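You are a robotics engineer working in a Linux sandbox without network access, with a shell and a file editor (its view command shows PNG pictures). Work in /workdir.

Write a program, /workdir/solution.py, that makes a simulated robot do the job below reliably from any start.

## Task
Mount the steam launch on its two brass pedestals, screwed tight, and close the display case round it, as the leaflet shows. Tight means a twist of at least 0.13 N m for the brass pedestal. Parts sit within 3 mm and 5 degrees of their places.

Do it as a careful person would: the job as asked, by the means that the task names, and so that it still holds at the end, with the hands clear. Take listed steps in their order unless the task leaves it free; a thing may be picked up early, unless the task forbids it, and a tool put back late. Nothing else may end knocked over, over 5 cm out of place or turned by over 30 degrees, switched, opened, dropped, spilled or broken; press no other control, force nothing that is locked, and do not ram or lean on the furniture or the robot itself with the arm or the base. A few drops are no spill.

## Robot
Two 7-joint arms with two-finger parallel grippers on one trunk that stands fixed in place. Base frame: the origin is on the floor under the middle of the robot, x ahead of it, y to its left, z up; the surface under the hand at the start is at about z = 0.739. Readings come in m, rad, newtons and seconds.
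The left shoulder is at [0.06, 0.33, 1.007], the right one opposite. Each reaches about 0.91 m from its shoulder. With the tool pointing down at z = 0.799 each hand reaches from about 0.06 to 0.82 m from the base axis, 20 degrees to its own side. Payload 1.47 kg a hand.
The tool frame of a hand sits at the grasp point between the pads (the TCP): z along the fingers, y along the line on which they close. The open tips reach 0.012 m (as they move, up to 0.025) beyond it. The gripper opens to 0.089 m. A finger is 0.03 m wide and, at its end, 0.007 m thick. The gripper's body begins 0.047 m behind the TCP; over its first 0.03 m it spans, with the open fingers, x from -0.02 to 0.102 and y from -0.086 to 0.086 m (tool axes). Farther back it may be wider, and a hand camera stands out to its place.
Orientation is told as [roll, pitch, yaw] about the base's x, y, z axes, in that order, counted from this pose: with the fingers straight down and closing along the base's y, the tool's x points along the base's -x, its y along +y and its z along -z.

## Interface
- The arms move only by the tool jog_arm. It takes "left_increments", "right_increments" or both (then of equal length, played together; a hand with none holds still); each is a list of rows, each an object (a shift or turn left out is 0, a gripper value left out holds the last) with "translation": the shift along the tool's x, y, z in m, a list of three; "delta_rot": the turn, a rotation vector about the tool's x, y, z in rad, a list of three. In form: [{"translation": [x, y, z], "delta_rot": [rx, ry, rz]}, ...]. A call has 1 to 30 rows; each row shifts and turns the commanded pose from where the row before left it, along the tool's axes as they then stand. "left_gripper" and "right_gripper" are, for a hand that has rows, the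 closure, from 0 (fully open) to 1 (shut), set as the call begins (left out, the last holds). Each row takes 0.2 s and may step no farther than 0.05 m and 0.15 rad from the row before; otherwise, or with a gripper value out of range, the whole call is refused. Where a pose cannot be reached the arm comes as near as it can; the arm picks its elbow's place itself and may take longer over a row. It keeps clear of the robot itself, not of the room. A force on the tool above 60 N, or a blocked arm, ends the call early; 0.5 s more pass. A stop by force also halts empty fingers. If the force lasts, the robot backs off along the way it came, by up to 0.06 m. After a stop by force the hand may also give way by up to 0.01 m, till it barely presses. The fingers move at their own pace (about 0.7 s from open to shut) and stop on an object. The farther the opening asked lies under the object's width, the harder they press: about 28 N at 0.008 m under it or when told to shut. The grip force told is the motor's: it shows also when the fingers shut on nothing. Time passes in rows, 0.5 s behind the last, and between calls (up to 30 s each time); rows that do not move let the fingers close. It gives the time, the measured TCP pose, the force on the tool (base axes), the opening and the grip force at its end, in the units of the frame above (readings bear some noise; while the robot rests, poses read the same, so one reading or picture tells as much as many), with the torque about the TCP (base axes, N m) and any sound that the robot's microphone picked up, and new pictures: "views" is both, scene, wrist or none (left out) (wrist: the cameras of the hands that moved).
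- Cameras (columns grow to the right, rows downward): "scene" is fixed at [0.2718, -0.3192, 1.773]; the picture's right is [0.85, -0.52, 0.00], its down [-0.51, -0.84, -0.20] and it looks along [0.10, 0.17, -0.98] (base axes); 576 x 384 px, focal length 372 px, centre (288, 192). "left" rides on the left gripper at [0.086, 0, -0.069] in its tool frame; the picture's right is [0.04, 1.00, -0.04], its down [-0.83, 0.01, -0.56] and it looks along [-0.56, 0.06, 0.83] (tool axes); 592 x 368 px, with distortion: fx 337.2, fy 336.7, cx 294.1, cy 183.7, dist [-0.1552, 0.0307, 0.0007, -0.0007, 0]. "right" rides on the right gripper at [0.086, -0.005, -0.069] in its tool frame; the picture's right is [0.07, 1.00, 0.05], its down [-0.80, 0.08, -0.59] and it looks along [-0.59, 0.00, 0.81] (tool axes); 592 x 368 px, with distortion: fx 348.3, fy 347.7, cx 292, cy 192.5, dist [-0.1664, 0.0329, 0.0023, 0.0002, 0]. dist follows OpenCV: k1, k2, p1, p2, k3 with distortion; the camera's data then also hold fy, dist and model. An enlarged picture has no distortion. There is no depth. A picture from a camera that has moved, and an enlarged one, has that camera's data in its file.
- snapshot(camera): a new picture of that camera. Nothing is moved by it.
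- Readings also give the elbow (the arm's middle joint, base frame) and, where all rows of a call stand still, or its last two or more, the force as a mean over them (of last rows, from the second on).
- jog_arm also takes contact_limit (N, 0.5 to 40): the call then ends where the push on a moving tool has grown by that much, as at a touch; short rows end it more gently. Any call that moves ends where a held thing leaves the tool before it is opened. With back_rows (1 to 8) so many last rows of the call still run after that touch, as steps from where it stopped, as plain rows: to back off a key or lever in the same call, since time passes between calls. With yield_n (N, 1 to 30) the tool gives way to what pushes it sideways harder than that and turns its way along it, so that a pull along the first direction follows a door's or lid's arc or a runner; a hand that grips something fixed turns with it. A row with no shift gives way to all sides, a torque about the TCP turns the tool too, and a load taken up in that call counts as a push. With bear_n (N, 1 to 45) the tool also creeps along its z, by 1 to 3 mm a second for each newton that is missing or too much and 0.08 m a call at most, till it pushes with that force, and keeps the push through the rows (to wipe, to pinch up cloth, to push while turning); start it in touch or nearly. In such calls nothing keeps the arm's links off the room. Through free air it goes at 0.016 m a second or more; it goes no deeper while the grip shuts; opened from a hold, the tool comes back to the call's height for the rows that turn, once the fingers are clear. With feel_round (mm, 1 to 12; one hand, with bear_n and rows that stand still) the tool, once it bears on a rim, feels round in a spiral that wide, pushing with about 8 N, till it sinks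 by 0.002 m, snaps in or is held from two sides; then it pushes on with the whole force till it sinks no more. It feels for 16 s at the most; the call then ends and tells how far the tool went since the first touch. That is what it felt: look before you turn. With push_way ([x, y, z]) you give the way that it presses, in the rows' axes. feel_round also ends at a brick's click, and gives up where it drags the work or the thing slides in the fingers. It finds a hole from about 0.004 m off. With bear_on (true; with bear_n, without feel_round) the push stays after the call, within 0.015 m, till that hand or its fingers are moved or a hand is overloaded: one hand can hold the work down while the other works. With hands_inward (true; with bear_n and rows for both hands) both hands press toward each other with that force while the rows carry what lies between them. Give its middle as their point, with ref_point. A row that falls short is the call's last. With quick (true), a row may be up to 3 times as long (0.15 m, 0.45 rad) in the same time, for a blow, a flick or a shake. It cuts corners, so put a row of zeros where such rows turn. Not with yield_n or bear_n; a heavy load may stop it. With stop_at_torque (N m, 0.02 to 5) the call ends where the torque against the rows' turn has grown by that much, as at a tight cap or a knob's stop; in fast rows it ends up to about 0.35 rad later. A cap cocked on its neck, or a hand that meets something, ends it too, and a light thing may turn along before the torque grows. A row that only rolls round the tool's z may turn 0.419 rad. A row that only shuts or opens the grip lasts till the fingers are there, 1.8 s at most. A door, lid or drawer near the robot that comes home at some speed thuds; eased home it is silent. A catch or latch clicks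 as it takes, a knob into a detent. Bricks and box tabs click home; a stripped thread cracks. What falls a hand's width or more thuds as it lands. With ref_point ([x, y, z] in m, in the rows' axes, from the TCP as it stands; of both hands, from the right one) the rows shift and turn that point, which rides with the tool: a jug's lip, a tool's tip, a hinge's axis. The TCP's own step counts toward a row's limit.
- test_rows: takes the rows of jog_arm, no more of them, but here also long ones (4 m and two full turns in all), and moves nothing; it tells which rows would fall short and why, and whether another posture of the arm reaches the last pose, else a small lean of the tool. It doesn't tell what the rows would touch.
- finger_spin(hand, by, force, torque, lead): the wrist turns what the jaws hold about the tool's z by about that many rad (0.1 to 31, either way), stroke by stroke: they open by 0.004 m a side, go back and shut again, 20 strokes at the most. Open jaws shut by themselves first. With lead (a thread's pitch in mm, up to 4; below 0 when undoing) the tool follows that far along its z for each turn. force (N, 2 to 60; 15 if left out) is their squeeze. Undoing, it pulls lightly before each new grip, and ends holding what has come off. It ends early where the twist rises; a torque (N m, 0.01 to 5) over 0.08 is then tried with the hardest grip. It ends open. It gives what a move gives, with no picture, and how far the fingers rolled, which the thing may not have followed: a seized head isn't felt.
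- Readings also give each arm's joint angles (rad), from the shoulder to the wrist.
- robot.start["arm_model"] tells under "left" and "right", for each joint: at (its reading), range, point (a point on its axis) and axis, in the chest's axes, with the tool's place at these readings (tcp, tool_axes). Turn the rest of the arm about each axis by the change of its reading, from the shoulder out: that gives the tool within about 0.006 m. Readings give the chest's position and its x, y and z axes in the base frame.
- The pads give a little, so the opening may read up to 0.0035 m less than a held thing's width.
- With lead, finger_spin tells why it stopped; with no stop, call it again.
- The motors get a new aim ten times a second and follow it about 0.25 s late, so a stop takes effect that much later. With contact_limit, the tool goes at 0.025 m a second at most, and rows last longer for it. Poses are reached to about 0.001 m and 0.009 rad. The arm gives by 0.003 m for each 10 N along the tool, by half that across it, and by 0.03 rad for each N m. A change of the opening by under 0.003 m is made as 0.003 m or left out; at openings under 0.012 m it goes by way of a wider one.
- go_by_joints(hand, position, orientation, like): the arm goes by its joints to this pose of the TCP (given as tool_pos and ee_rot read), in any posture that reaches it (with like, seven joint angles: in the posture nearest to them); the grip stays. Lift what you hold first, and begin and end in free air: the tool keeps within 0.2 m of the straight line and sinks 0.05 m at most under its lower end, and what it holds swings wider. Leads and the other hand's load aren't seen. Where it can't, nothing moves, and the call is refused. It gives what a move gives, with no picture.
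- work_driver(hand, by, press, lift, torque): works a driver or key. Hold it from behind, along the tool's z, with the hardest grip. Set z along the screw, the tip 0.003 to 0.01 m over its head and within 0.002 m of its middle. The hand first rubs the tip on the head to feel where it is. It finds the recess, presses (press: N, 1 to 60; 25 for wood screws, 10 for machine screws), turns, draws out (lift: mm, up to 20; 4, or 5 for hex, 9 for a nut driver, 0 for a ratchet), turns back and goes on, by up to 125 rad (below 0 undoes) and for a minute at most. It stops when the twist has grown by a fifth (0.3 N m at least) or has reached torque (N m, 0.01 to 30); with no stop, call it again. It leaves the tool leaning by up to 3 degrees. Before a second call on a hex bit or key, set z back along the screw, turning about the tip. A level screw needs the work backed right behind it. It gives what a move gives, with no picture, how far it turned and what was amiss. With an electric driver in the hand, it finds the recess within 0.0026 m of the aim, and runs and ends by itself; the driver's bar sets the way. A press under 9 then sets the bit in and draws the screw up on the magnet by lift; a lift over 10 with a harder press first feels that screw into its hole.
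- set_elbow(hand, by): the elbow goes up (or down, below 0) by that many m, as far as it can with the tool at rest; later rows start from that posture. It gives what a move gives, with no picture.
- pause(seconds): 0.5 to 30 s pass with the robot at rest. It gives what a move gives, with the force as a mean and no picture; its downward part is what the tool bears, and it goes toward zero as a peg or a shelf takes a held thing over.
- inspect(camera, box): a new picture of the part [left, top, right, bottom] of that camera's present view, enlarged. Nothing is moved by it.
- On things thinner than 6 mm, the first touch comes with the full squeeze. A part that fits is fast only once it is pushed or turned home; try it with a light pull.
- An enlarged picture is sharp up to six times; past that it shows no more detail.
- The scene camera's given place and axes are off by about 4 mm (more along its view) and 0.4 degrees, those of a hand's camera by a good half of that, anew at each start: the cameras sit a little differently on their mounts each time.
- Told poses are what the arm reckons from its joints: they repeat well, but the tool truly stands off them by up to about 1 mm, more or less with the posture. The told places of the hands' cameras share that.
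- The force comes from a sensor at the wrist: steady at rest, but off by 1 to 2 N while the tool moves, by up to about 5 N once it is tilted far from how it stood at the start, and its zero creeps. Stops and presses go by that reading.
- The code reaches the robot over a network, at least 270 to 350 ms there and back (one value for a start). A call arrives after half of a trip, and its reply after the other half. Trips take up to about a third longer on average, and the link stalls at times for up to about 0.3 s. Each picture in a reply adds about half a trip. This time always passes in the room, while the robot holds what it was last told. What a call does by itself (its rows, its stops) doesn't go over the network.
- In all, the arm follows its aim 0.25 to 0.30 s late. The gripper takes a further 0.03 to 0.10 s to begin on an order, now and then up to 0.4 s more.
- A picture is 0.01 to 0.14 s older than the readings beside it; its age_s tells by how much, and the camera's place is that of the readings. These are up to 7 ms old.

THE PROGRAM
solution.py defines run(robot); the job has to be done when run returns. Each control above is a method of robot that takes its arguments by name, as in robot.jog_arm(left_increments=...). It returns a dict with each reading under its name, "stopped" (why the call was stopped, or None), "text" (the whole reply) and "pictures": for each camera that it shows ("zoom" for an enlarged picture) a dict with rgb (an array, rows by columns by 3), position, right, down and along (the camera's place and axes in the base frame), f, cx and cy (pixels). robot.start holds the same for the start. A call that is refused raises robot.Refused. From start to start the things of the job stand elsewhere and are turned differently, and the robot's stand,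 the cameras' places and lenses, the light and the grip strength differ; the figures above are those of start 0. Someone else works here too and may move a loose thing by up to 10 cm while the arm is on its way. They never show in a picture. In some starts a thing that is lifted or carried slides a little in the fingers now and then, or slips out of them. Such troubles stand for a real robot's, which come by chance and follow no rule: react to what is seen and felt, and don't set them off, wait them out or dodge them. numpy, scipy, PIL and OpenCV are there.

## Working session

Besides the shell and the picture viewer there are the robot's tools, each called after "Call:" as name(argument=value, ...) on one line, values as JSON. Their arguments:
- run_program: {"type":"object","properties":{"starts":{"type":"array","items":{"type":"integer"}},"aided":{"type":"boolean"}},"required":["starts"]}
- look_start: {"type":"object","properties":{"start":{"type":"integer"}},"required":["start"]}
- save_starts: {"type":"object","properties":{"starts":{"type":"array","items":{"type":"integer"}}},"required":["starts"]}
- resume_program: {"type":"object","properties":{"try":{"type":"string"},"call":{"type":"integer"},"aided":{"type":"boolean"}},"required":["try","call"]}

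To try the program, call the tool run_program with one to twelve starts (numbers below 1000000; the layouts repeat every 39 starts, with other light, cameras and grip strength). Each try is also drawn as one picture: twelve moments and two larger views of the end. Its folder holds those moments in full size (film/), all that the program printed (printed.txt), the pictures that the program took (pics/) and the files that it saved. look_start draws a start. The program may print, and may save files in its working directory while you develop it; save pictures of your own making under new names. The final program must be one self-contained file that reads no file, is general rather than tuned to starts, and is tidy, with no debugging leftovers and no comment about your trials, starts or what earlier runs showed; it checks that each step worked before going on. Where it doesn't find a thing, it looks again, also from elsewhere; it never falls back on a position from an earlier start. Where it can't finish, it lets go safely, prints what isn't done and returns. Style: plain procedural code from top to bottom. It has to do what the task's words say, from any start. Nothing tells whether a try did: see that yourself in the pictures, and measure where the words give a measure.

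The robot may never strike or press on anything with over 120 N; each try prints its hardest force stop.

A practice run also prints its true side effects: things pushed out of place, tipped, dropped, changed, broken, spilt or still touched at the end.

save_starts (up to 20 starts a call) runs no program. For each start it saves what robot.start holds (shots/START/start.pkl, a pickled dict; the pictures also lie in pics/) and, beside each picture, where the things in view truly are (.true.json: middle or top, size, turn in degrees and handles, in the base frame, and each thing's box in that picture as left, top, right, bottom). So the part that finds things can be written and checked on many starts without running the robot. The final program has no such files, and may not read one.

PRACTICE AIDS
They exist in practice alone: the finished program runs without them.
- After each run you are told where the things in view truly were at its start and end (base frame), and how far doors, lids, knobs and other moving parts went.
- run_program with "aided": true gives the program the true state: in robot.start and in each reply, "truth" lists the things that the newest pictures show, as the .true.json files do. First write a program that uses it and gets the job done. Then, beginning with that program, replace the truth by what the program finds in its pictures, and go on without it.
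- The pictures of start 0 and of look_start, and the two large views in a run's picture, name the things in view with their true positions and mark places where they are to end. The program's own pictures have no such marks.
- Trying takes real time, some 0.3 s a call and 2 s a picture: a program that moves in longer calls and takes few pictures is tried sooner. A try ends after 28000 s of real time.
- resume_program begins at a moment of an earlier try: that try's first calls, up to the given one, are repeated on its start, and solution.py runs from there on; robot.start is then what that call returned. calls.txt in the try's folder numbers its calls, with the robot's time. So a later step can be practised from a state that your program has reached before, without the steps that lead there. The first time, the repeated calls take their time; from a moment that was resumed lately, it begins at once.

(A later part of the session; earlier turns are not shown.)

```bash
cd /workdir/dev; ls; wc -l src/*; cat mk.sh; cat src/00_head.py src/10_geom.py src/20_arm.py
```

```text
common.py
devtail.py
ed.py
exp1.py
exp2.py
exp3.py
exp4.py
exp5.py
exp6.py
exp7.py
exp8.py
lib.py
lib0.py
m1.py
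m2.py
m3.py
m4.py
meas.py
mk.sh
mont.py
shapes0.py
show.py
src
t1.py
t2.py
t3.py
   23 src/00_head.py
   69 src/10_geom.py
  173 src/20_arm.py
   67 src/30_solids.py
  112 src/35_things.py
   92 src/40_camera.py
  148 src/45_colour.py
  115 src/50_fit.py
  213 src/60_plan.py
  100 src/65_grips.py
  152 src/70_find.py
 1264 total
#!/bin/bash
cd /workdir/dev; cat $(ls src/*.py | grep -v 99_) devtail.py "$@" > ../solution.py; python3 -m py_compile ../solution.py
"""Mount the steam launch on its pedestals and close the display case round it."""
import cv2
import numpy as np
from scipy import ndimage
from scipy.spatial import ConvexHull
from scipy.spatial.distance import cdist
from scipy.spatial.transform import Rotation

MM = 0.001
X, Y, Z = np.eye(3)
HANDS = ("left", "right")
TOOL_DOWN = np.diag([-1.0, 1.0, -1.0])
FULL_OPENING = 0.0888
CHANCE = np.random.default_rng(1)

# All that the program has learnt so far: readings, aims, camera corrections and the things found.
known = {}


class Trouble(Exception):
    """A step did not work out."""


# ---------------------------------------------------------------- geometry

def unit(v):
    v = np.asarray(v, float)
    return v / np.maximum(np.linalg.norm(v, axis=-1, keepdims=True), 1e-12)


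def pose(rotation, position):
    out = np.eye(4)
    out[:3, :3] = rotation
    out[:3, 3] = position
    return out


def shift(v):
    return pose(np.eye(3), v)


def turn(vector):
    return pose(cv2.Rodrigues(np.array(vector, float))[0], (0, 0, 0))


def turn_about(point, vector):
    return shift(point) @ turn(vector) @ shift(-np.asarray(point))


def nudge(values):
    return pose(turn(values[3:])[:3, :3], values[:3])


def inverse(frame):
    return pose(frame[:3, :3].T, -frame[:3, :3].T @ frame[:3, 3])


def carry(frame, points):
    return np.asarray(points) @ frame[:3, :3].T + frame[:3, 3]


def turn_of(frame):
    return Rotation.from_matrix(frame[:3, :3]).as_rotvec()


def heading(v):
    return np.arctan2(v[1], v[0])


def level(angle):
    return np.array([np.cos(angle), np.sin(angle), 0.0])


def wrap(angle):
    return (angle + np.pi) % (2 * np.pi) - np.pi


def angle_between(a, b):
    return np.arctan2(np.linalg.norm(np.cross(a, b)), np.dot(a, b))


def apart(a, b):
    """Distance and angle between two poses."""
    return np.linalg.norm(a[:3, 3] - b[:3, 3]), np.linalg.norm(turn_of(inverse(a) @ b))


def between(a, b, share):
    out = a @ turn(share * turn_of(inverse(a) @ b))
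    out[:3, 3] += share * (b[:3, 3] - a[:3, 3])
    return out


# ---------------------------------------------------------------- the arms

def measure_arm(start, hand):
    """The arm's joints, tool and link lengths with all joints at zero, in the base frame."""
    model = start["arm_model"][hand]
    moved = shift(start["chest position"])
    points, axes = [], []
    for point, axis, at in zip(model["point"], model["axis"], model["at"]):
        points.append(carry(moved, point))
        axes.append(moved[:3, :3] @ unit(axis))
        moved = moved @ turn_about(point, -at * unit(axis))
    tool = moved @ pose(Rotation.from_matrix(np.transpose(model["tool_axes"])).as_matrix(), model["tcp"])
    return {"points": np.array(points), "axes": np.array(axes), "tool": tool, "range": np.array(model["range"]),
            "upper": points[3] - points[1], "fore": points[5] - points[3], "wrist": tool[:3, 3] - points[5]}


def arm_at(hand, joints):
    """Elbow, wrist and tool pose at these joint angles."""
    arm = known["arm"][hand]
    moved, places = np.eye(4), []
    for point, axis, angle in zip(arm["points"], arm["axes"], joints):
        places.append(carry(moved, point))
        moved = moved @ turn_about(point, angle * axis)
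    return places[3], places[5], moved @ arm["tool"]


def postures(hand, tools):
    """For each tool pose, with the elbow up: joint angles, reach to spare, elbow and wrist."""
    arm = known["arm"][hand]
    tools = np.reshape(tools, (-1, 4, 4))
    shoulder = arm["points"][1]
    upper, fore = np.linalg.norm(arm["upper"]), np.linalg.norm(arm["fore"])
    upper_lean, fore_lean = (np.arctan2(arm[link][0], arm[link][2]) for link in ("upper", "fore"))
    along = tools[:, :3, 2]
    heel = tools[:, :3, 3] - arm["wrist"][2] * along - shoulder
    forearm = unit(heel * (1, 1, 0))
    for _ in range(10):
        hinge = unit(np.cross(forearm, along))
        inward = np.cross(hinge, along)
        wrist = heel - arm["wrist"][0] * inward
        span = np.linalg.norm(wrist, axis=1)
        outward = unit(wrist * (1, 1, 0))
        slope = np.arccos(wrist[:, 2] / span)
        upper_slope = slope - np.arccos(np.clip((upper ** 2 + span ** 2 - fore ** 2) / (2 * upper * span), -1, 1))
        fore_slope = slope + np.arccos(np.clip((fore ** 2 + span ** 2 - upper ** 2) / (2 * fore * span), -1, 1))
        pitch = (fore_slope - fore_lean)[:, None]
        forearm = np.sin(pitch) * outward + np.cos(pitch) * Z
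    side = np.cross(Z, outward)

    def signed(a, b, axis):
        return np.arctan2(np.sum(np.cross(a, b) * axis, 1), np.sum(a * b, 1))

    joints = np.stack([np.arctan2(outward[:, 1], outward[:, 0]), upper_slope - upper_lean, 0 * span,
                       pitch[:, 0] - upper_slope + upper_lean, signed(side, hinge, forearm),
                       signed(forearm, along, hinge), signed(-inward, tools[:, :3, 0], along)], 1)
    joints *= np.sign(arm["axes"].sum(1))
    elbow = upper * (np.sin(upper_slope)[:, None] * outward + np.cos(upper_slope)[:, None] * Z)
    return joints, upper + fore - span, elbow + shoulder, wrist + shoulder


def act(control, **arguments):
    reply = getattr(known["robot"], control)(**arguments)
    known["reading"].update(reply)
    for hand, (name, grip) in known["held"].items():
        known["at"][name] = tool_pose(hand) @ grip
    return reply


def tool_pose(hand):
    reading = known["reading"]
    return pose(Rotation.from_euler("xyz", reading[hand + "_ee_rot"]).as_matrix() @ TOOL_DOWN,
                reading[hand + "_tool_pos"])


def opening(hand):
    return known["reading"][hand + "_grip_width"]


def force(hand):
    return np.array(known["reading"][hand + "_contact_force"])


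def twist(hand):
    return known["reading"][hand + "_wrist_torque"][2]


def follow(hand, path, width=None, **options):
    """Send one row for each pose of the path. True if nothing stopped it."""
    if width is not None:
        options[hand + "_gripper"] = float(np.clip(1 - width / FULL_OPENING, 0, 1))
    for first in range(0, len(path), 30):
        rows = []
        for goal in path[first:first + 30]:
            step = inverse(known["aim"][hand]) @ goal
            rows.append({"translation": step[:3, 3].round(7).tolist(), "delta_rot": turn_of(step).round(7).tolist()})
            known["aim"][hand] = goal
        reply = act("jog_arm", **{hand + "_increments": rows}, **options)
        if reply["stopped"] or "out of reach" in reply["text"]:
            known["aim"][hand] = tool_pose(hand)
            return False
    return True


def line(a, b, step=0.04, swing=0.13):
    distance, angle = apart(a, b)
    count = max(1, int(np.ceil(max(distance / step, angle / swing))))
    return [between(a, b, (i + 1) / count) for i in range(count)]


def move(hand, goal, step=0.04, swing=0.13, **options):
    return follow(hand, line(known["aim"][hand], goal, step, swing), **options)


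def raised(frame, height):
    return shift(height * Z) @ frame


def lift(hand, height, step=0.012):
    return move(hand, raised(known["aim"][hand], height), step)


def lower(hand, depth, limit, step=0.005):
    """Go straight down by the depth or till the push grows by the limit (N). True if it went all the way."""
    goal = raised(known["aim"][hand], -depth)
    if move(hand, goal, step, contact_limit=limit):
        return True
    if "row's line" in known["reading"]["text"]:
        known["aim"][hand] = raised(goal, tool_pose(hand)[2, 3] - goal[2, 3])
    return False


def press(hand, newtons, idle, most=0.012):
    """Push down till the upward force is that much over its idle reading."""
    floor = known["aim"][hand][2, 3] - most
    while (missing := newtons - force(hand)[2] + idle) > 0 and known["aim"][hand][2, 3] > floor:
        if not lift(hand, -np.clip(0.4 * missing, 1.2, 3) * MM, 0.0015):
            raise Trouble(f"the {hand} hand could not press on")


def set_fingers(hand, width):
    follow(hand, [known["aim"][hand]] * 2, width)


def swing_to(hand, goal):
    """Go by the joints to the pose, ending with the elbow up."""
    limits = known["arm"][hand]["range"]
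    joints = np.clip(postures(hand, goal)[0][0], limits[:, 0], limits[:, 1])
    angles = Rotation.from_matrix(goal[:3, :3] @ TOOL_DOWN).as_euler("xyz")
    try:
        reply = act("go_by_joints", hand=hand, position=goal[:3, 3].tolist(), orientation=angles.tolist(),
                    like=joints.tolist())
    except known["robot"].Refused:
        return False
    known["aim"][hand] = tool_pose(hand) if reply["stopped"] else goal
    return not reply["stopped"]


def camera_pose(picture):
    axes = np.transpose([picture["right"], picture["down"], picture["along"]])
    return pose(Rotation.from_matrix(axes).as_matrix(), picture["position"])


def wake(robot):
    start = robot.start
    known.clear()
    known.update(robot=robot, reading=dict(start), lens=start["pictures"], size=1.01, at={}, held={}, felt={}, parked={},
                 calibrated=set(),
                 fix={camera: np.zeros(7) for camera in start["pictures"]},
                 arm={hand: measure_arm(start, hand) for hand in HANDS})
    known["aim"] = {hand: tool_pose(hand) for hand in HANDS}
    known["mount"] = {hand: inverse(tool_pose(hand)) @ camera_pose(start["pictures"][hand]) for hand in HANDS}
```

```bash
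cd /workdir/dev; cat src/30_solids.py src/35_things.py src/40_camera.py
```

```text
# ---------------------------------------------------------------- shapes

def hull_planes(points):
    return np.unique(ConvexHull(np.reshape(points, (-1, 3))).equations.round(7), axis=0)


def loft(rings, paint, convex=True):
    """A solid through anticlockwise rings of points (mm): its edges, faces and convex pieces."""
    rings = np.array(rings, float) * MM
    ahead = np.roll(rings, -1, 1)
    areas = np.cross(ahead[1:] - rings[:-1], rings[1:] - ahead[:-1]) / 2
    sides = unit(areas)
    caps = [unit(np.cross(rings[i], ahead[i]).sum(0)) * np.ones_like(rings[:1]) for i in (0, -1)]
    faces = np.concatenate([-caps[0], sides, caps[1]])
    round_edges = np.stack([rings, ahead, faces[1:], faces[:-1]], 2).reshape(-1, 4, 3)
    up_edges = np.stack([rings[:-1], rings[1:], np.roll(sides, 1, 1), sides], 2).reshape(-1, 4, 3)
    pieces = [rings] if convex else [rings[i:i + 2] for i in range(len(rings) - 1)]
    return {"rings": rings, "edges": np.concatenate([round_edges, up_edges]), "paint": paint,
            "pieces": [hull_planes(piece) for piece in pieces]}


def prism(outline, low, high, paint):
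    outline = np.array(outline, float)
    if cv2.contourArea(outline.astype(np.float32), True) < 0:
        outline = outline[::-1]
    return loft([[(x, y, z) for x, y in outline] for z in (low, high)], paint)


def block(xs, ys, zs, paint):
    return prism([(xs[0], ys[0]), (xs[1], ys[0]), (xs[1], ys[1]), (xs[0], ys[1])], *zs, paint)


def slab(half_length, half_width, low, high, paint):
    return block((-half_length, half_length), (-half_width, half_width), (low, high), paint)


def turned(x, profile, paint, sides=24, convex=True):
    """A solid of revolution about an upright axis at x; the profile lists (radius, height)."""
    angles = (np.arange(sides) + 0.5) * 2 * np.pi / sides
    return loft([[(x + r * np.cos(a), r * np.sin(a), z) for a in angles] for r, z in profile], paint, convex)


def hidden(eye, points, pieces):
    """Which points lie behind or within one of the convex pieces, as seen from the eye."""
    out = np.zeros(len(points), bool)
    for planes in pieces:
        at_eye = planes[:, :3] @ eye + planes[:, 3] + 0.05 * MM
        slope = (points - eye) @ planes[:, :3].T
        share = -at_eye / np.where(slope == 0, 1e-12, slope)
        enters = np.where(slope < 0, share, 0).max(1)
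        leaves = np.where(slope >= 0, share, 1).min(1)
        out |= np.maximum(enters, 0) < np.minimum(leaves, 1)
    return out


def tip_length(width):
    """How far the finger tips reach beyond the TCP at this opening."""
    return np.sqrt(0.055 ** 2 - (width / 2 - 0.009) ** 2) - 0.0297


def finger_corners(width):
    """The corners of each finger, a little oversize, in the tool's frame."""
    gap, tip = width / 2 / MM - 1.5, tip_length(width) / MM + 2
    return MM * np.array([[(x, side * (gap + y), tip - z) for x in (-18, 18) for y, z in
                           ((0, 0), (10, 0), (22, 25), (48, 55), (48, 80), (0, 80))] for side in (-1, 1)])


# The kit's parts in mm at nominal size; known["size"] scales them all alike.
# Base: x along its length, name plate toward -y. Launch: x toward the bow. z is up and 0 at the bottom.
FLOOR, POST_TOP, POST_X, POST_Y, STUD_X, STUD_TOP = 20.8, 132.7, 127.06, 49.32, 42.6, 30.2
FOOT_RADIUS, FOOT_HEIGHT, PEDESTAL_HEIGHT = 12.35, 10.5, 30.45
KEEL, DECK, BEAM, ROOF, FUNNEL_X = 13.5, 41.2, 45.0, 57.7, 9.45
PANE_LENGTH, PANE_HEIGHT, PANE_THICKNESS = {"short pane": 89.95, "long pane": 245.4}, 110.9, 2.88
LID_TOP, KNOB_RADIUS, KNOB_TOP = 11.2, 10.4, 31.3
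BOARD_THICKNESS = 11.5
RACK = {"long pane 1": (20, 282, 3.7), "long pane 2": (20, 316.5, 3.7),
        "short pane 1": (85.5, 202.5, 3.7), "short pane 2": (85.5, 236.5, 3.7)}
WALL = 0.66


def base_shape():
    half, groove, back = 7.63, 1.67, 3.83
    post = [(half, half), (-half, half), (-half, groove), (-back, groove), (-back, -groove), (-half, -groove),
            (-half, -half), (-groove, -half), (-groove, -back), (groove, -back), (groove, -half), (half, -half)]
    return ([slab(144, 66.3, 0, 8.4, "mahogany"), slab(138.6, 60.6, 8.4, FLOOR, "mahogany")]
            + [prism([(i * (POST_X + x), j * (POST_Y + y)) for x, y in post], FLOOR, POST_TOP, "mahogany")
               for i in (-1, 1) for j in (-1, 1)]
            + [turned(i * STUD_X, [(2.4, FLOOR), (2.4, STUD_TOP - 1.4), (1.45, STUD_TOP)], "steel", 16)
               for i in (-1, 1)])


def pedestal_shape():
    neck = [(8.55, 11.45), (5.68, 15.25), (5.12, 21), (6.17, 25.8), (7.6, 27.5), (7.6, PEDESTAL_HEIGHT)]
    return [turned(0, [(FOOT_RADIUS, 0), (FOOT_RADIUS, FOOT_HEIGHT), (11.4, 11.45)], "brass", 12),
            turned(0, neck, "brass", convex=False),
            turned(0, [(3.8, PEDESTAL_HEIGHT - 1), (3.8, PEDESTAL_HEIGHT)], "brass", 16)]


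def launch_shape():
    along = [-1, -.98, -.93, -.84, -.72, -.55, -.3, 0, .25, .45, .62, .78, .9, .97, 1]
    breadth = [1.7, 6.4, 11.3, 15.65, 18.9, 21.3, 22.4, 22.5, 22.1, 20.65, 17.9, 13.5, 8.35, 3.6, 0.3]
    along, breadth = np.r_[along, along[::-1]], np.r_[np.negative(breadth), breadth[::-1]]
    lines = [np.c_[along * np.where(along < 0, stern, bow), breadth * share, np.full(len(along), z)]
             for stern, bow, share, z in ((73, 82, 0.2, 15.9), (80, 88, 0.62, 20), (87.9, 91.9, 0.86, 27.3),
                                          (95.2, 95.2, 1, DECK))]
    return [loft(lines[:3], "green"), dict(loft(lines[2:], "white"), top="deck"),
            block((-75.8, 79.4), (-3.2, 3.2), (KEEL, 17), "green"),
            block((-62.3, -17.3), (-12.9, 12.9), (DECK, 56.1), "cabin"),
            block((-64.3, -15.25), (-14.45, 14.45), (56.1, ROOF), "white"),
            block((-9, 26.15), (-8.1, 8.1), (DECK, 48.1), "white"),
            block((45.55, 60.4), (-7.25, 7.25), (DECK, 44.4), "mahogany"),
            turned(FUNNEL_X, [(4.8, 48.1), (4.8, 73), (6.2, 76.8)], "brass", 16, convex=False),
            turned(77.8, [(2, DECK), (2, 47.3)], "brass", 8),
            *(turned(i * STUD_X, [(0.6, 0), (1.6, 2.5), (1.6, KEEL)], "brass", 8) for i in (-1, 1))]


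def lid_shape():
    knob = [(8.3, LID_TOP), (8.3, 13), (4, 15.5), (4, 21), (KNOB_RADIUS, 22.6), (KNOB_RADIUS, 29.8), (8.9, KNOB_TOP)]
    return [slab(140.2, 62.5, 0, LID_TOP, "mahogany"), turned(0, knob, "brass", convex=False),
            *(block((i * 11.4, i * 121.2), (-43.4, 43.4), (LID_TOP - 1, LID_TOP + 0.04), "window") for i in (-1, 1))]


def board_shape():
    return [slab(156.4, 369.5, -BOARD_THICKNESS, 0, "felt"), block((-97.5, -75), (0, 112), (0, 20.5), "oak"),
            block((-69, -47), (272, 324), (0, 14), "oak"), block((84, 106), (272, 324), (0, 14), "oak"),
            block((56, 114), (193, 245), (0, 14), "oak")]


def surroundings_shape():
    """Round the board: the table, the spaces in which the leaflet and the laundry may stand, and the wall."""
    leaflet = [[(x, -340, z), (480, -340, z), (480, 340, z), (x, 340, z)] for x, z in ((170, -12), (275, 260))]
    return [block((-260, 900), (-900, 900), (-60, -BOARD_THICKNESS), "table"), loft(leaflet, "white"),
            block((-100, 600), (395, 900), (-12, 90), "white"), block((-1000, 900), (-900, -630), (-60, 1200), "wall")]


SURROUNDINGS = surroundings_shape()
SHAPES = {"base": base_shape(), "pedestal": pedestal_shape(), "launch": launch_shape(), "lid": lid_shape(),
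          "board": board_shape(),
          **{kind: [slab(length / 2, PANE_THICKNESS / 2, 0, PANE_HEIGHT, "glass")]
             for kind, length in PANE_LENGTH.items()}}


def kind_of(name):
    return name.rstrip(" 12")


def shape_of(name):
    return SHAPES[kind_of(name)]


def corners_of(name):
    return np.concatenate([solid["rings"].reshape(-1, 3) for solid in shape_of(name)]) * known["size"]


def sized(millimetres):
    return np.asarray(millimetres, float) * MM * known["size"]


def spot(frame, millimetres):
    """A point of a part, given in its nominal mm, in the base frame."""
    return carry(frame, sized(millimetres))


def place(frame, points):
    """Points of a shape, at the parts' present size, in the base frame."""
    return carry(frame, np.asarray(points) * known["size"])


def middle_of(name):
    corners = corners_of(name)
    return carry(known["at"][name], (corners.min(0) + corners.max(0)) / 2)


def things_but(*names, view=None):
    """Shapes and frames of the other things; with a view, what was held is where it was then."""
    frames = {**known["at"], **(view or {}).get("held", {})}
    return [(shape_of(name), frame) for name, frame in frames.items() if name not in names]


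# ---------------------------------------------------------------- cameras

def as_view(picture, camera):
    view = {"rgb": picture["rgb"], "camera": camera, "told": camera_pose(picture),
            "focal": np.array([picture["f"], picture.get("fy", picture["f"])]),
            "centre": np.array([picture["cx"], picture["cy"]]) - 0.5, "dist": picture.get("dist"),
            "held": {name: known["at"][name] for name, _ in known["held"].values()}}
    if camera in HANDS:
        view.update(tool=view["told"] @ inverse(known["mount"][camera]), width=opening(camera))
    return view


def eye_of(view):
    return view["told"] @ nudge(known["fix"][view["camera"]][:6])


def focal_of(view):
    return view["focal"] * (1 + known["fix"][view["camera"]][6])


def through_lens(view, local):
    """Pixels of points that are given in the camera's frame."""
    flat = local[..., :2] / np.maximum(local[..., 2:], 0.01)
    if view["dist"] is not None:
        k1, k2, p1, p2 = view["dist"][:4]
        x, y = flat[..., 0], flat[..., 1]
        r2 = np.minimum(x * x + y * y, 4)
        radial = 1 + k1 * r2 + k2 * r2 * r2
        flat = np.stack([x * radial + 2 * p1 * x * y + p2 * (r2 + 2 * x * x),
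                         y * radial + p1 * (r2 + 2 * y * y) + 2 * p2 * x * y], -1)
    return np.where(local[..., 2:] > 0.01, flat * focal_of(view) + view["centre"], -1e4)


def project(view, points):
    return through_lens(view, carry(inverse(eye_of(view)), points))


def rays(view, pixels):
    flat = (np.reshape(pixels, (-1, 2)) - view["centre"]) / focal_of(view)
    if view["dist"] is not None:
        flat = cv2.undistortPointsIter(flat[:, None], np.eye(3), np.array(view["dist"], float), None, None,
                                       (cv2.TERM_CRITERIA_COUNT, 30, 0))[:, 0]
    return unit(np.c_[flat, np.ones(len(flat))]) @ eye_of(view)[:3, :3].T


def in_frame(view, pixels, margin=2):
    height, width = view["rgb"].shape[:2]
    return np.all((pixels >= margin) & (pixels <= np.array([width, height]) - 1 - margin), -1)


def sample(image, pixels):
    flat = np.reshape(pixels, (-1, pixels.shape[-2], 2)).astype(np.float32)
    parts = [cv2.remap(image, flat[i:i + 30000], None, cv2.INTER_LINEAR, borderMode=cv2.BORDER_REPLICATE)
             for i in range(0, len(flat), 30000)]
    return np.concatenate(parts).reshape(pixels.shape[:-1] + image.shape[2:])


def behind_fingers(view, points):
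    if "tool" not in view:
        return np.zeros(len(points), bool)
    if "fingers" not in view:
        view["fingers"] = [hull_planes(finger) for finger in finger_corners(view["width"])]
    to_tool = inverse(view["tool"])
    return hidden(carry(to_tool, eye_of(view)[:3, 3]), carry(to_tool, points), view["fingers"])


def foreseen_view(camera):
    """The camera's present view, without a new picture."""
    view = as_view(known["lens"][camera], camera)
    if camera in HANDS:
        view.update(tool=tool_pose(camera), told=tool_pose(camera) @ known["mount"][camera])
    return view


def snapshot(camera):
    return as_view(act("snapshot", camera=camera)["pictures"][camera], camera)


def close_up(camera, points, margin=0.01):
    """An enlarged picture of the points with a margin (m) round them."""
    view = foreseen_view(camera)
    points = np.reshape(points, (-1, 3))
    pixels = project(view, points)
    size = np.array(view["rgb"].shape[1::-1])
    border = margin * view["focal"][0] / np.linalg.norm(points - view["told"][:3, 3], axis=1).min()
    low, high = np.clip(pixels.min(0) - border, 0, size), np.clip(pixels.max(0) + border, 0, size)
    half = np.maximum((high - low) / 2, size / 14)
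    middle = np.clip((low + high) / 2, half, size - half)
    box = [int(round(edge)) for edge in (*(middle - half), *(middle + half))]
    return as_view(act("inspect", camera=camera, box=box)["pictures"]["zoom"], camera)
```

```bash
cd /workdir/dev; cat src/45_colour.py src/50_fit.py
```

```text
# ---------------------------------------------------------------- finding things by their colours

# Mean and spread of each paint's redness, yellowness and brightness, counted from the board's felt.
PAINTS = {"felt": ((0, 0, 0), (0.025, 0.025, 0.18)), "mahogany": ((0.46, 0.12, -0.2), (0.13, 0.12, 0.3)),
          "brass": ((0.08, 0.78, 0.25), (0.08, 0.22, 0.4)), "oak": ((0.24, 0.32, 0.2), (0.05, 0.1, 0.3)),
          "deck": ((0.21, 0.24, 0.38), (0.035, 0.08, 0.2)), "white": ((0.14, 0, 0.55), (0.03, 0.04, 0.3)),
          "green": ((-0.22, 0.06, -0.5), (0.13, 0.08, 0.3)), "cabin": ((0.3, 0.1, -0.65), (0.15, 0.15, 0.3))}


def skin_of(shape, count=900):
    """Points spread evenly over the shape's outside, with normals and paints; of glass, only top and bottom."""
    corners, paints = [], []
    for solid in shape:
        rings, ahead = solid["rings"], np.roll(solid["rings"], -1, 1)
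        middles = rings.mean(1, keepdims=True) + 0 * rings
        for paint, facets in ((solid["paint"], (rings[:-1], ahead[:-1], ahead[1:])),
                              (solid["paint"], (rings[:-1], ahead[1:], rings[1:])),
                              (solid["paint"], (middles[0], ahead[0], rings[0])),
                              (solid.get("top", solid["paint"]), (middles[-1], rings[-1], ahead[-1]))):
            corners.append(np.stack(facets, -2).reshape(-1, 3, 3))
            paints += [paint] * len(corners[-1])
    corners = np.concatenate(corners)
    areas = np.cross(corners[:, 1] - corners[:, 0], corners[:, 2] - corners[:, 0])
    sizes = np.linalg.norm(areas * (Z if paints[0] == "glass" else 1), axis=1)
    which = CHANCE.choice(len(sizes), count, p=sizes / sizes.sum())
    points = np.einsum("nc,nck->nk", CHANCE.dirichlet((1, 1, 1), count), corners[which])
    normals = unit(areas[which])
    bare = np.all([((points + 0.03 * MM * normals) @ piece[:, :3].T + piece[:, 3]).max(1) > 0
                   for solid in shape for piece in solid["pieces"]], 0)
    return points[bare], normals[bare], np.array(paints)[which][bare]


SKINS = {kind: skin_of(shape) for kind, shape in SHAPES.items()}


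def tints(view):
    """Redness, yellowness and brightness of each pixel, counted from the felt's: the greenest broad colour."""
    red, green, blue = np.moveaxis(np.log(cv2.GaussianBlur(view["rgb"].astype(np.float32), (0, 0), 0.7) + 6), -1, 0)
    tint = np.stack([red - green - 0.3 * (green - blue), green - blue, (red + green) / 2], -1)
    some = tint[::3, ::3].reshape(-1, 3)
    enough = len(some) // 25
    felt = known["felt"].get(view["camera"], (-0.14, 0.11, 4.45))
    some = some[np.all(np.abs(some - felt) < (0.1 if view["camera"] in known["felt"] else 0.2, 0.22, 0.4), 1)]
    if len(some) > enough:
        felt = np.median(some[np.argsort(some[:, 0])[enough // 2:enough * 3]], 0)
        for _ in range(5):
            felt = np.median(some[np.argsort(np.abs((some - felt) / (1, 2, 15)).max(1))[:max(enough, len(some) // 3)]], 0)
        known["felt"].setdefault(view["camera"], felt)
    return tint - np.float32(felt)


def glass_rims(tint):
    """How much each pixel looks like a pane's edge: a thin bar, paler or cooler than what lies beside it."""
    disc = cv2.getStructuringElement(cv2.MORPH_ELLIPSE, (13, 13))
    warmth, brightness = tint[..., 0] + 0.8 * tint[..., 1], tint[..., 2]
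    paler = cv2.morphologyEx(brightness, cv2.MORPH_TOPHAT, disc) / 0.2 * np.clip(2 - warmth / 0.1, 0, 1)
    cooler = cv2.morphologyEx(warmth, cv2.MORPH_BLACKHAT, disc) / 0.08 * np.clip(brightness / 0.15 - 0.3, 0, 1)
    return cv2.GaussianBlur(np.clip(np.maximum(paler, cooler), 0, 1), (0, 0), 1.2)


def paint_density(tint, paint):
    mean, spread = np.float32(PAINTS[paint])
    return np.exp(-0.5 * np.sum(((tint - mean) / spread) ** 2, -1)) / (15.75 * spread.prod())


def picture_density(tint):
    """How common each pixel's colour is in its picture."""
    cell = np.array([0.025, 0.03, 0.12])
    index = np.ravel_multi_index(np.moveaxis((tint / cell + (24, 12, 20)).astype(int), -1, 0), (64, 64, 32), "clip")
    counts = np.bincount(index.ravel(), minlength=64 * 64 * 32).reshape(64, 64, 32)
    return ndimage.gaussian_filter(counts / index.size / cell.prod(), 1.0).ravel()[index]


def cover(view, points):
    """The pixels within the outline of the points."""
    mask = np.zeros(view["rgb"].shape[:2], np.uint8)
    pixels = project(view, points)
    pixels = pixels[np.abs(pixels).max(1) < 5000]
    if len(pixels):
        cv2.fillConvexPoly(mask, cv2.convexHull(pixels.round().astype(np.int32)), 1)
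    return cv2.dilate(mask, np.ones((7, 7), np.uint8)) > 0


def evidence(view, name):
    """For each paint of the thing, a map of how much the pixels speak for it, the other things allowed for."""
    tint = tints(view)
    usual = picture_density(tint) if name == "launch" else np.sqrt(0.3 * picture_density(tint))
    shown = np.pad(np.ones(np.subtract(usual.shape, 2), bool), 1)
    for finger in finger_corners(view["width"]) if "tool" in view else ():
        shown &= ~cover(view, carry(view["tool"], finger))
    for shape, frame in things_but(name, view=view):
        for solid in shape:
            lines = place(frame, np.linspace(solid["edges"][:, 0], solid["edges"][:, 1], 4, axis=1))
            if solid["paint"] == "glass" and "pane" in name:
                shown &= ~cover(view, lines[:4].reshape(-1, 3)) & ~cover(view, lines[4:8].reshape(-1, 3))
            elif solid["paint"] in PAINTS and solid["paint"] != "felt":
                covered = cover(view, lines.reshape(-1, 3))
                usual[covered] += 2 * paint_density(tint[covered], solid["paint"])
    if "pane" in name:
        return {"glass": np.float32(shown * (2.5 * glass_rims(tint) - 0.7))}
    odds = {paint: paint_density(tint, paint) / usual for paint in set(SKINS[kind_of(name)][2]) & set(PAINTS)}
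    return {paint: np.float32(shown * np.log((0.25 + ratio) / (1 + ratio / 15))) for paint, ratio in odds.items()}


def colour_scores(name, frames, views, maps, count=900):
    """How well the pictures' colours agree with the thing standing in each of the frames."""
    points, normals, paints = (part[:count] for part in SKINS[kind_of(name)])
    total = np.zeros(len(frames))
    for view, paint_maps in zip(views, maps):
        seen = np.float32(inverse(eye_of(view)) @ frames)
        axes = seen[:, :3, :3].transpose(0, 2, 1)
        for paint, paint_map in paint_maps.items():
            if np.any(paints == paint):
                local = np.float32(points[paints == paint] * known["size"]) @ axes + seen[:, None, :3, 3]
                facing = -np.sum(np.float32(normals[paints == paint]) @ axes * local, 2) / np.linalg.norm(local, axis=2)
                weights = 0.5 if paint == "glass" else np.maximum(facing, 0)
                total += np.sum(weights * sample(paint_map, through_lens(view, local)), 1)
    return total / len(points) / len(views)


def resting_frames(name, values):
    """Frames for rows of x, y, height of the lowest point, heading and roll about the thing's own x."""
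    corners = corners_of(name)
    middle = np.array([0, 0, (corners[:, 2].max() + corners[:, 2].min()) / 2])
    outline = cv2.convexHull(np.float32(corners - middle)[:, 1:].copy())[:, 0]
    frames = np.tile(np.eye(4), (len(values), 1, 1))
    frames[:, :3, :3] = Rotation.from_euler("ZX", values[:, 3:]).as_matrix()
    frames[:, :3, 3] = values[:, :3] - frames[:, :3, :3] @ middle
    frames[:, 2, 3] -= (frames[:, 2, 1:3] @ outline.T).min(1)
    return frames


def hunt(name, views, ground, low, high, tries=30000):
    """The frame that fits the colours best, and its score. low and high bound resting_frames' values on ground."""
    maps = [evidence(view, name) for view in views]
    length = np.ptp(corners_of(name), axis=0).max()
    stride = np.array([0.1 * length, 0.1 * length, 0.008, 0.2, 0.3]) + (0.002, 0.002, 0, 0.008 / length, 0)
    values = CHANCE.uniform(low, high, (tries, 1, 5))
    for count, kept, brood in ((60, 1500, 1), (200, 240, 12), (200, 100, 25), (200, 50, 40), (300, 24, 50),
                               (300, 12, 60), (500, 6, 70), (500, 4, 80), (500, 2, 100), (900, 1, 100), (900, 1, 1)):
        frames = ground @ resting_frames(name, values.reshape(-1, 5))
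        scores = colour_scores(name, frames, views, maps, count).reshape(values.shape[:2])
        best = values[np.arange(len(values)), scores.argmax(1)][np.argsort(-scores.max(1))[:kept]]
        steps = CHANCE.normal(size=(len(best), brood, 5)) * stride * np.linspace(0, 1, brood)[:, None]
        values, stride = np.clip(best[:, None] + steps, low, high), 0.8 * stride
    return ground @ resting_frames(name, best)[0], scores.max()


# ---------------------------------------------------------------- fitting shapes to edges

CAMERA_SPREAD = (0.002, 0.002, 0.005, 0.004, 0.004, 0.004, 0.004)
LOOSE = (0.01, 0.01, 0.01, 0.2, 0.2, 0.2)
LEVEL = (0.01, 0.01, 0.01, 1e-5, 1e-5, 0.2)
SLIDING = (0.01, 0.01, 1e-6, 1e-5, 1e-5, 0.2)


def behind(view, points, shape, frame):
    to_shape = inverse(frame)
    pieces = [piece for solid in shape if solid["paint"] != "glass" for piece in solid["pieces"]]
    return hidden(carry(to_shape, eye_of(view)[:3, 3]) / known["size"], carry(to_shape, points) / known["size"], pieces)


def visible_edges(view, shape, frame, others):
    """Points, some pixels apart, on those edges of the shape that the view shows, and the edges' directions."""
    edges = np.concatenate([solid["edges"] for solid in shape])
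    clear = np.concatenate([np.full(len(solid["edges"]), solid["paint"] == "glass") for solid in shape])
    eye = carry(inverse(frame), eye_of(view)[:3, 3]) / known["size"]
    sight = eye - edges[:, :2].mean(1)
    facing = np.einsum("nk,nfk->nf", sight, edges[:, 2:]) > 0
    sharp = np.sum(edges[:, 2] * edges[:, 3], 1) < 0.75
    shown = (facing[:, 0] != facing[:, 1]) | (facing[:, 0] & sharp) | clear
    spans = edges[:, 1] - edges[:, 0]
    lengths = view["focal"][0] * np.linalg.norm(np.cross(spans, unit(sight)), axis=1) / np.linalg.norm(sight, axis=1)
    ends = np.cumsum(lengths * shown)
    marks = np.arange(2.0, ends[-1], 5.0)
    which = np.searchsorted(ends, marks)
    shares = 1 - (ends[which] - marks) / lengths[which]
    points = edges[which, 0] + shares[:, None] * spans[which]
    keep = np.flatnonzero(in_frame(view, project(view, place(frame, points)), 4))
    spots = place(frame, points[keep])
    covered = behind_fingers(view, spots)
    for other_shape, other_frame in [(shape, frame), *others]:
        covered |= behind(view, spots, other_shape, other_frame)
    keep = keep[~covered]
    return points[keep], unit(spans[which[keep]]), which[keep], shares[keep]


def edge_marks(view, shape, frame, others, reach):
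    """For points on the shape's edges, the steps in colour that lie across them within reach (m)."""
    points, directions, which, shares = visible_edges(view, shape, frame, others)
    if len(points) < 3:
        return None
    spots = place(frame, points)
    pixels = project(view, spots)
    tangents = unit(project(view, place(frame, points + 0.2 * MM * directions)) - pixels)
    normals = tangents[:, ::-1] * (1, -1)
    grain = np.linalg.norm(spots - eye_of(view)[:3, 3], axis=1) / view["focal"][0]
    half = int(np.clip(reach / np.median(grain), 3, 70)) + 3
    offsets = np.arange(-half, half + 1.0)
    image = view["rgb"].astype(np.float32)
    across = pixels[:, None] + offsets[:, None] * normals[:, None]
    profile = np.mean([sample(image, across + k * tangents[:, None]) for k in (-2.4, -1.2, 0, 1.2, 2.4)], 0)
    slope = np.linalg.norm(ndimage.gaussian_filter1d(profile, 0.9, axis=1, order=1), axis=2)
    strength = slope / (ndimage.gaussian_filter1d(profile.mean(2), 2, axis=1) + 40)
    left, middle, right = slope[:, :-2], slope[:, 1:-1], slope[:, 2:]
    peaks = (middle > left) & (middle >= right)
    finer = np.where(peaks, 0.5 * (left - right) / np.minimum(left - 2 * middle + right, -1e-6), 0)
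    weights = peaks * np.clip((strength[:, 1:-1] - 0.012) / 0.06, 0, 1)
    best = np.argsort(-weights, 1)[:, :8]
    return {"view": view, "points": points, "pixels": pixels, "normals": normals, "grain": grain,
            "which": which, "shares": shares,
            "at": np.take_along_axis(offsets[1:-1] + finer, best, 1), "weights": np.take_along_axis(weights, best, 1)}


def pull_of_edges(marks, offsets, blur):
    """Where the near steps in colour pull each point (pixels), and how surely."""
    width = np.maximum(blur / marks["grain"], 0.7)[:, None]
    near = marks["weights"] * np.exp(-0.5 * ((marks["at"] - offsets[:, None]) / width) ** 2)
    total = near.sum(1)
    return (near * marks["at"]).sum(1) / np.maximum(total, 1e-9), total / (total + 0.25)


def fit(name, frame, views, doubt, freedom, resize=0.0, cameras=()):
    """Lay a part's shape on the edges in the views, from a frame that is up to doubt (m) off.

    freedom tells how far it may shift along and turn about its own axes, resize how far the parts' size may change.
    The cameras named are corrected too. Gives the frame and the share of its edges that were seen.
    """
    shape = shape_of(name)
    middle = corners_of(name)[:, 2].max() / 2 * Z
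    spread = np.r_[freedom, CAMERA_SPREAD * len(cameras), [resize] * bool(resize)]
    values = np.concatenate([np.zeros(6), *(known["fix"][camera] for camera in cameras), [0] * bool(resize)])
    size = known["size"]

    def adopt(trial):
        known["fix"].update({camera: trial[6 + 7 * i:13 + 7 * i] for i, camera in enumerate(cameras)})
        known["size"] = size + trial[-1] * bool(resize)
        return frame @ shift(middle) @ nudge(trial[:6]) @ shift(-middle)

    def offsets(trial):
        moved = adopt(trial)
        return np.concatenate([np.sum((project(m["view"], place(moved, m["points"])) - m["pixels"]) * m["normals"], 1)
                               for m in found])

    support = 0.0
    for blur in np.geomspace(doubt, 0.15 * MM, int(np.log2(doubt / MM) + 5)):
        found = [edge_marks(view, shape, adopt(values), things_but(name, view=view), 3 * blur) for view in views]
        found = [marks for marks in found if marks]
        if not found:
            return frame, 0.0
        marks = {key: np.concatenate([m[key] for m in found]) for key in ("grain", "at", "weights")}
        now = offsets(values)
        slopes = np.transpose([offsets(values + step) - now for step in 1e-6 * np.eye(len(values))]) / 1e-6
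        for _ in range(12):
            wanted, sure = pull_of_edges(marks, now, blur)
            weights = sure / np.maximum(2 * blur / marks["grain"], 1.5) ** 2
            change = np.linalg.solve(slopes.T @ (slopes * weights[:, None]) + np.diag(spread ** -2),
                                     slopes.T @ (weights * (wanted - now)) - values * spread ** -2)
            values, now = values + change, now + slopes @ change
        support = np.mean(sure > 0.25)
    return adopt(values), support
```

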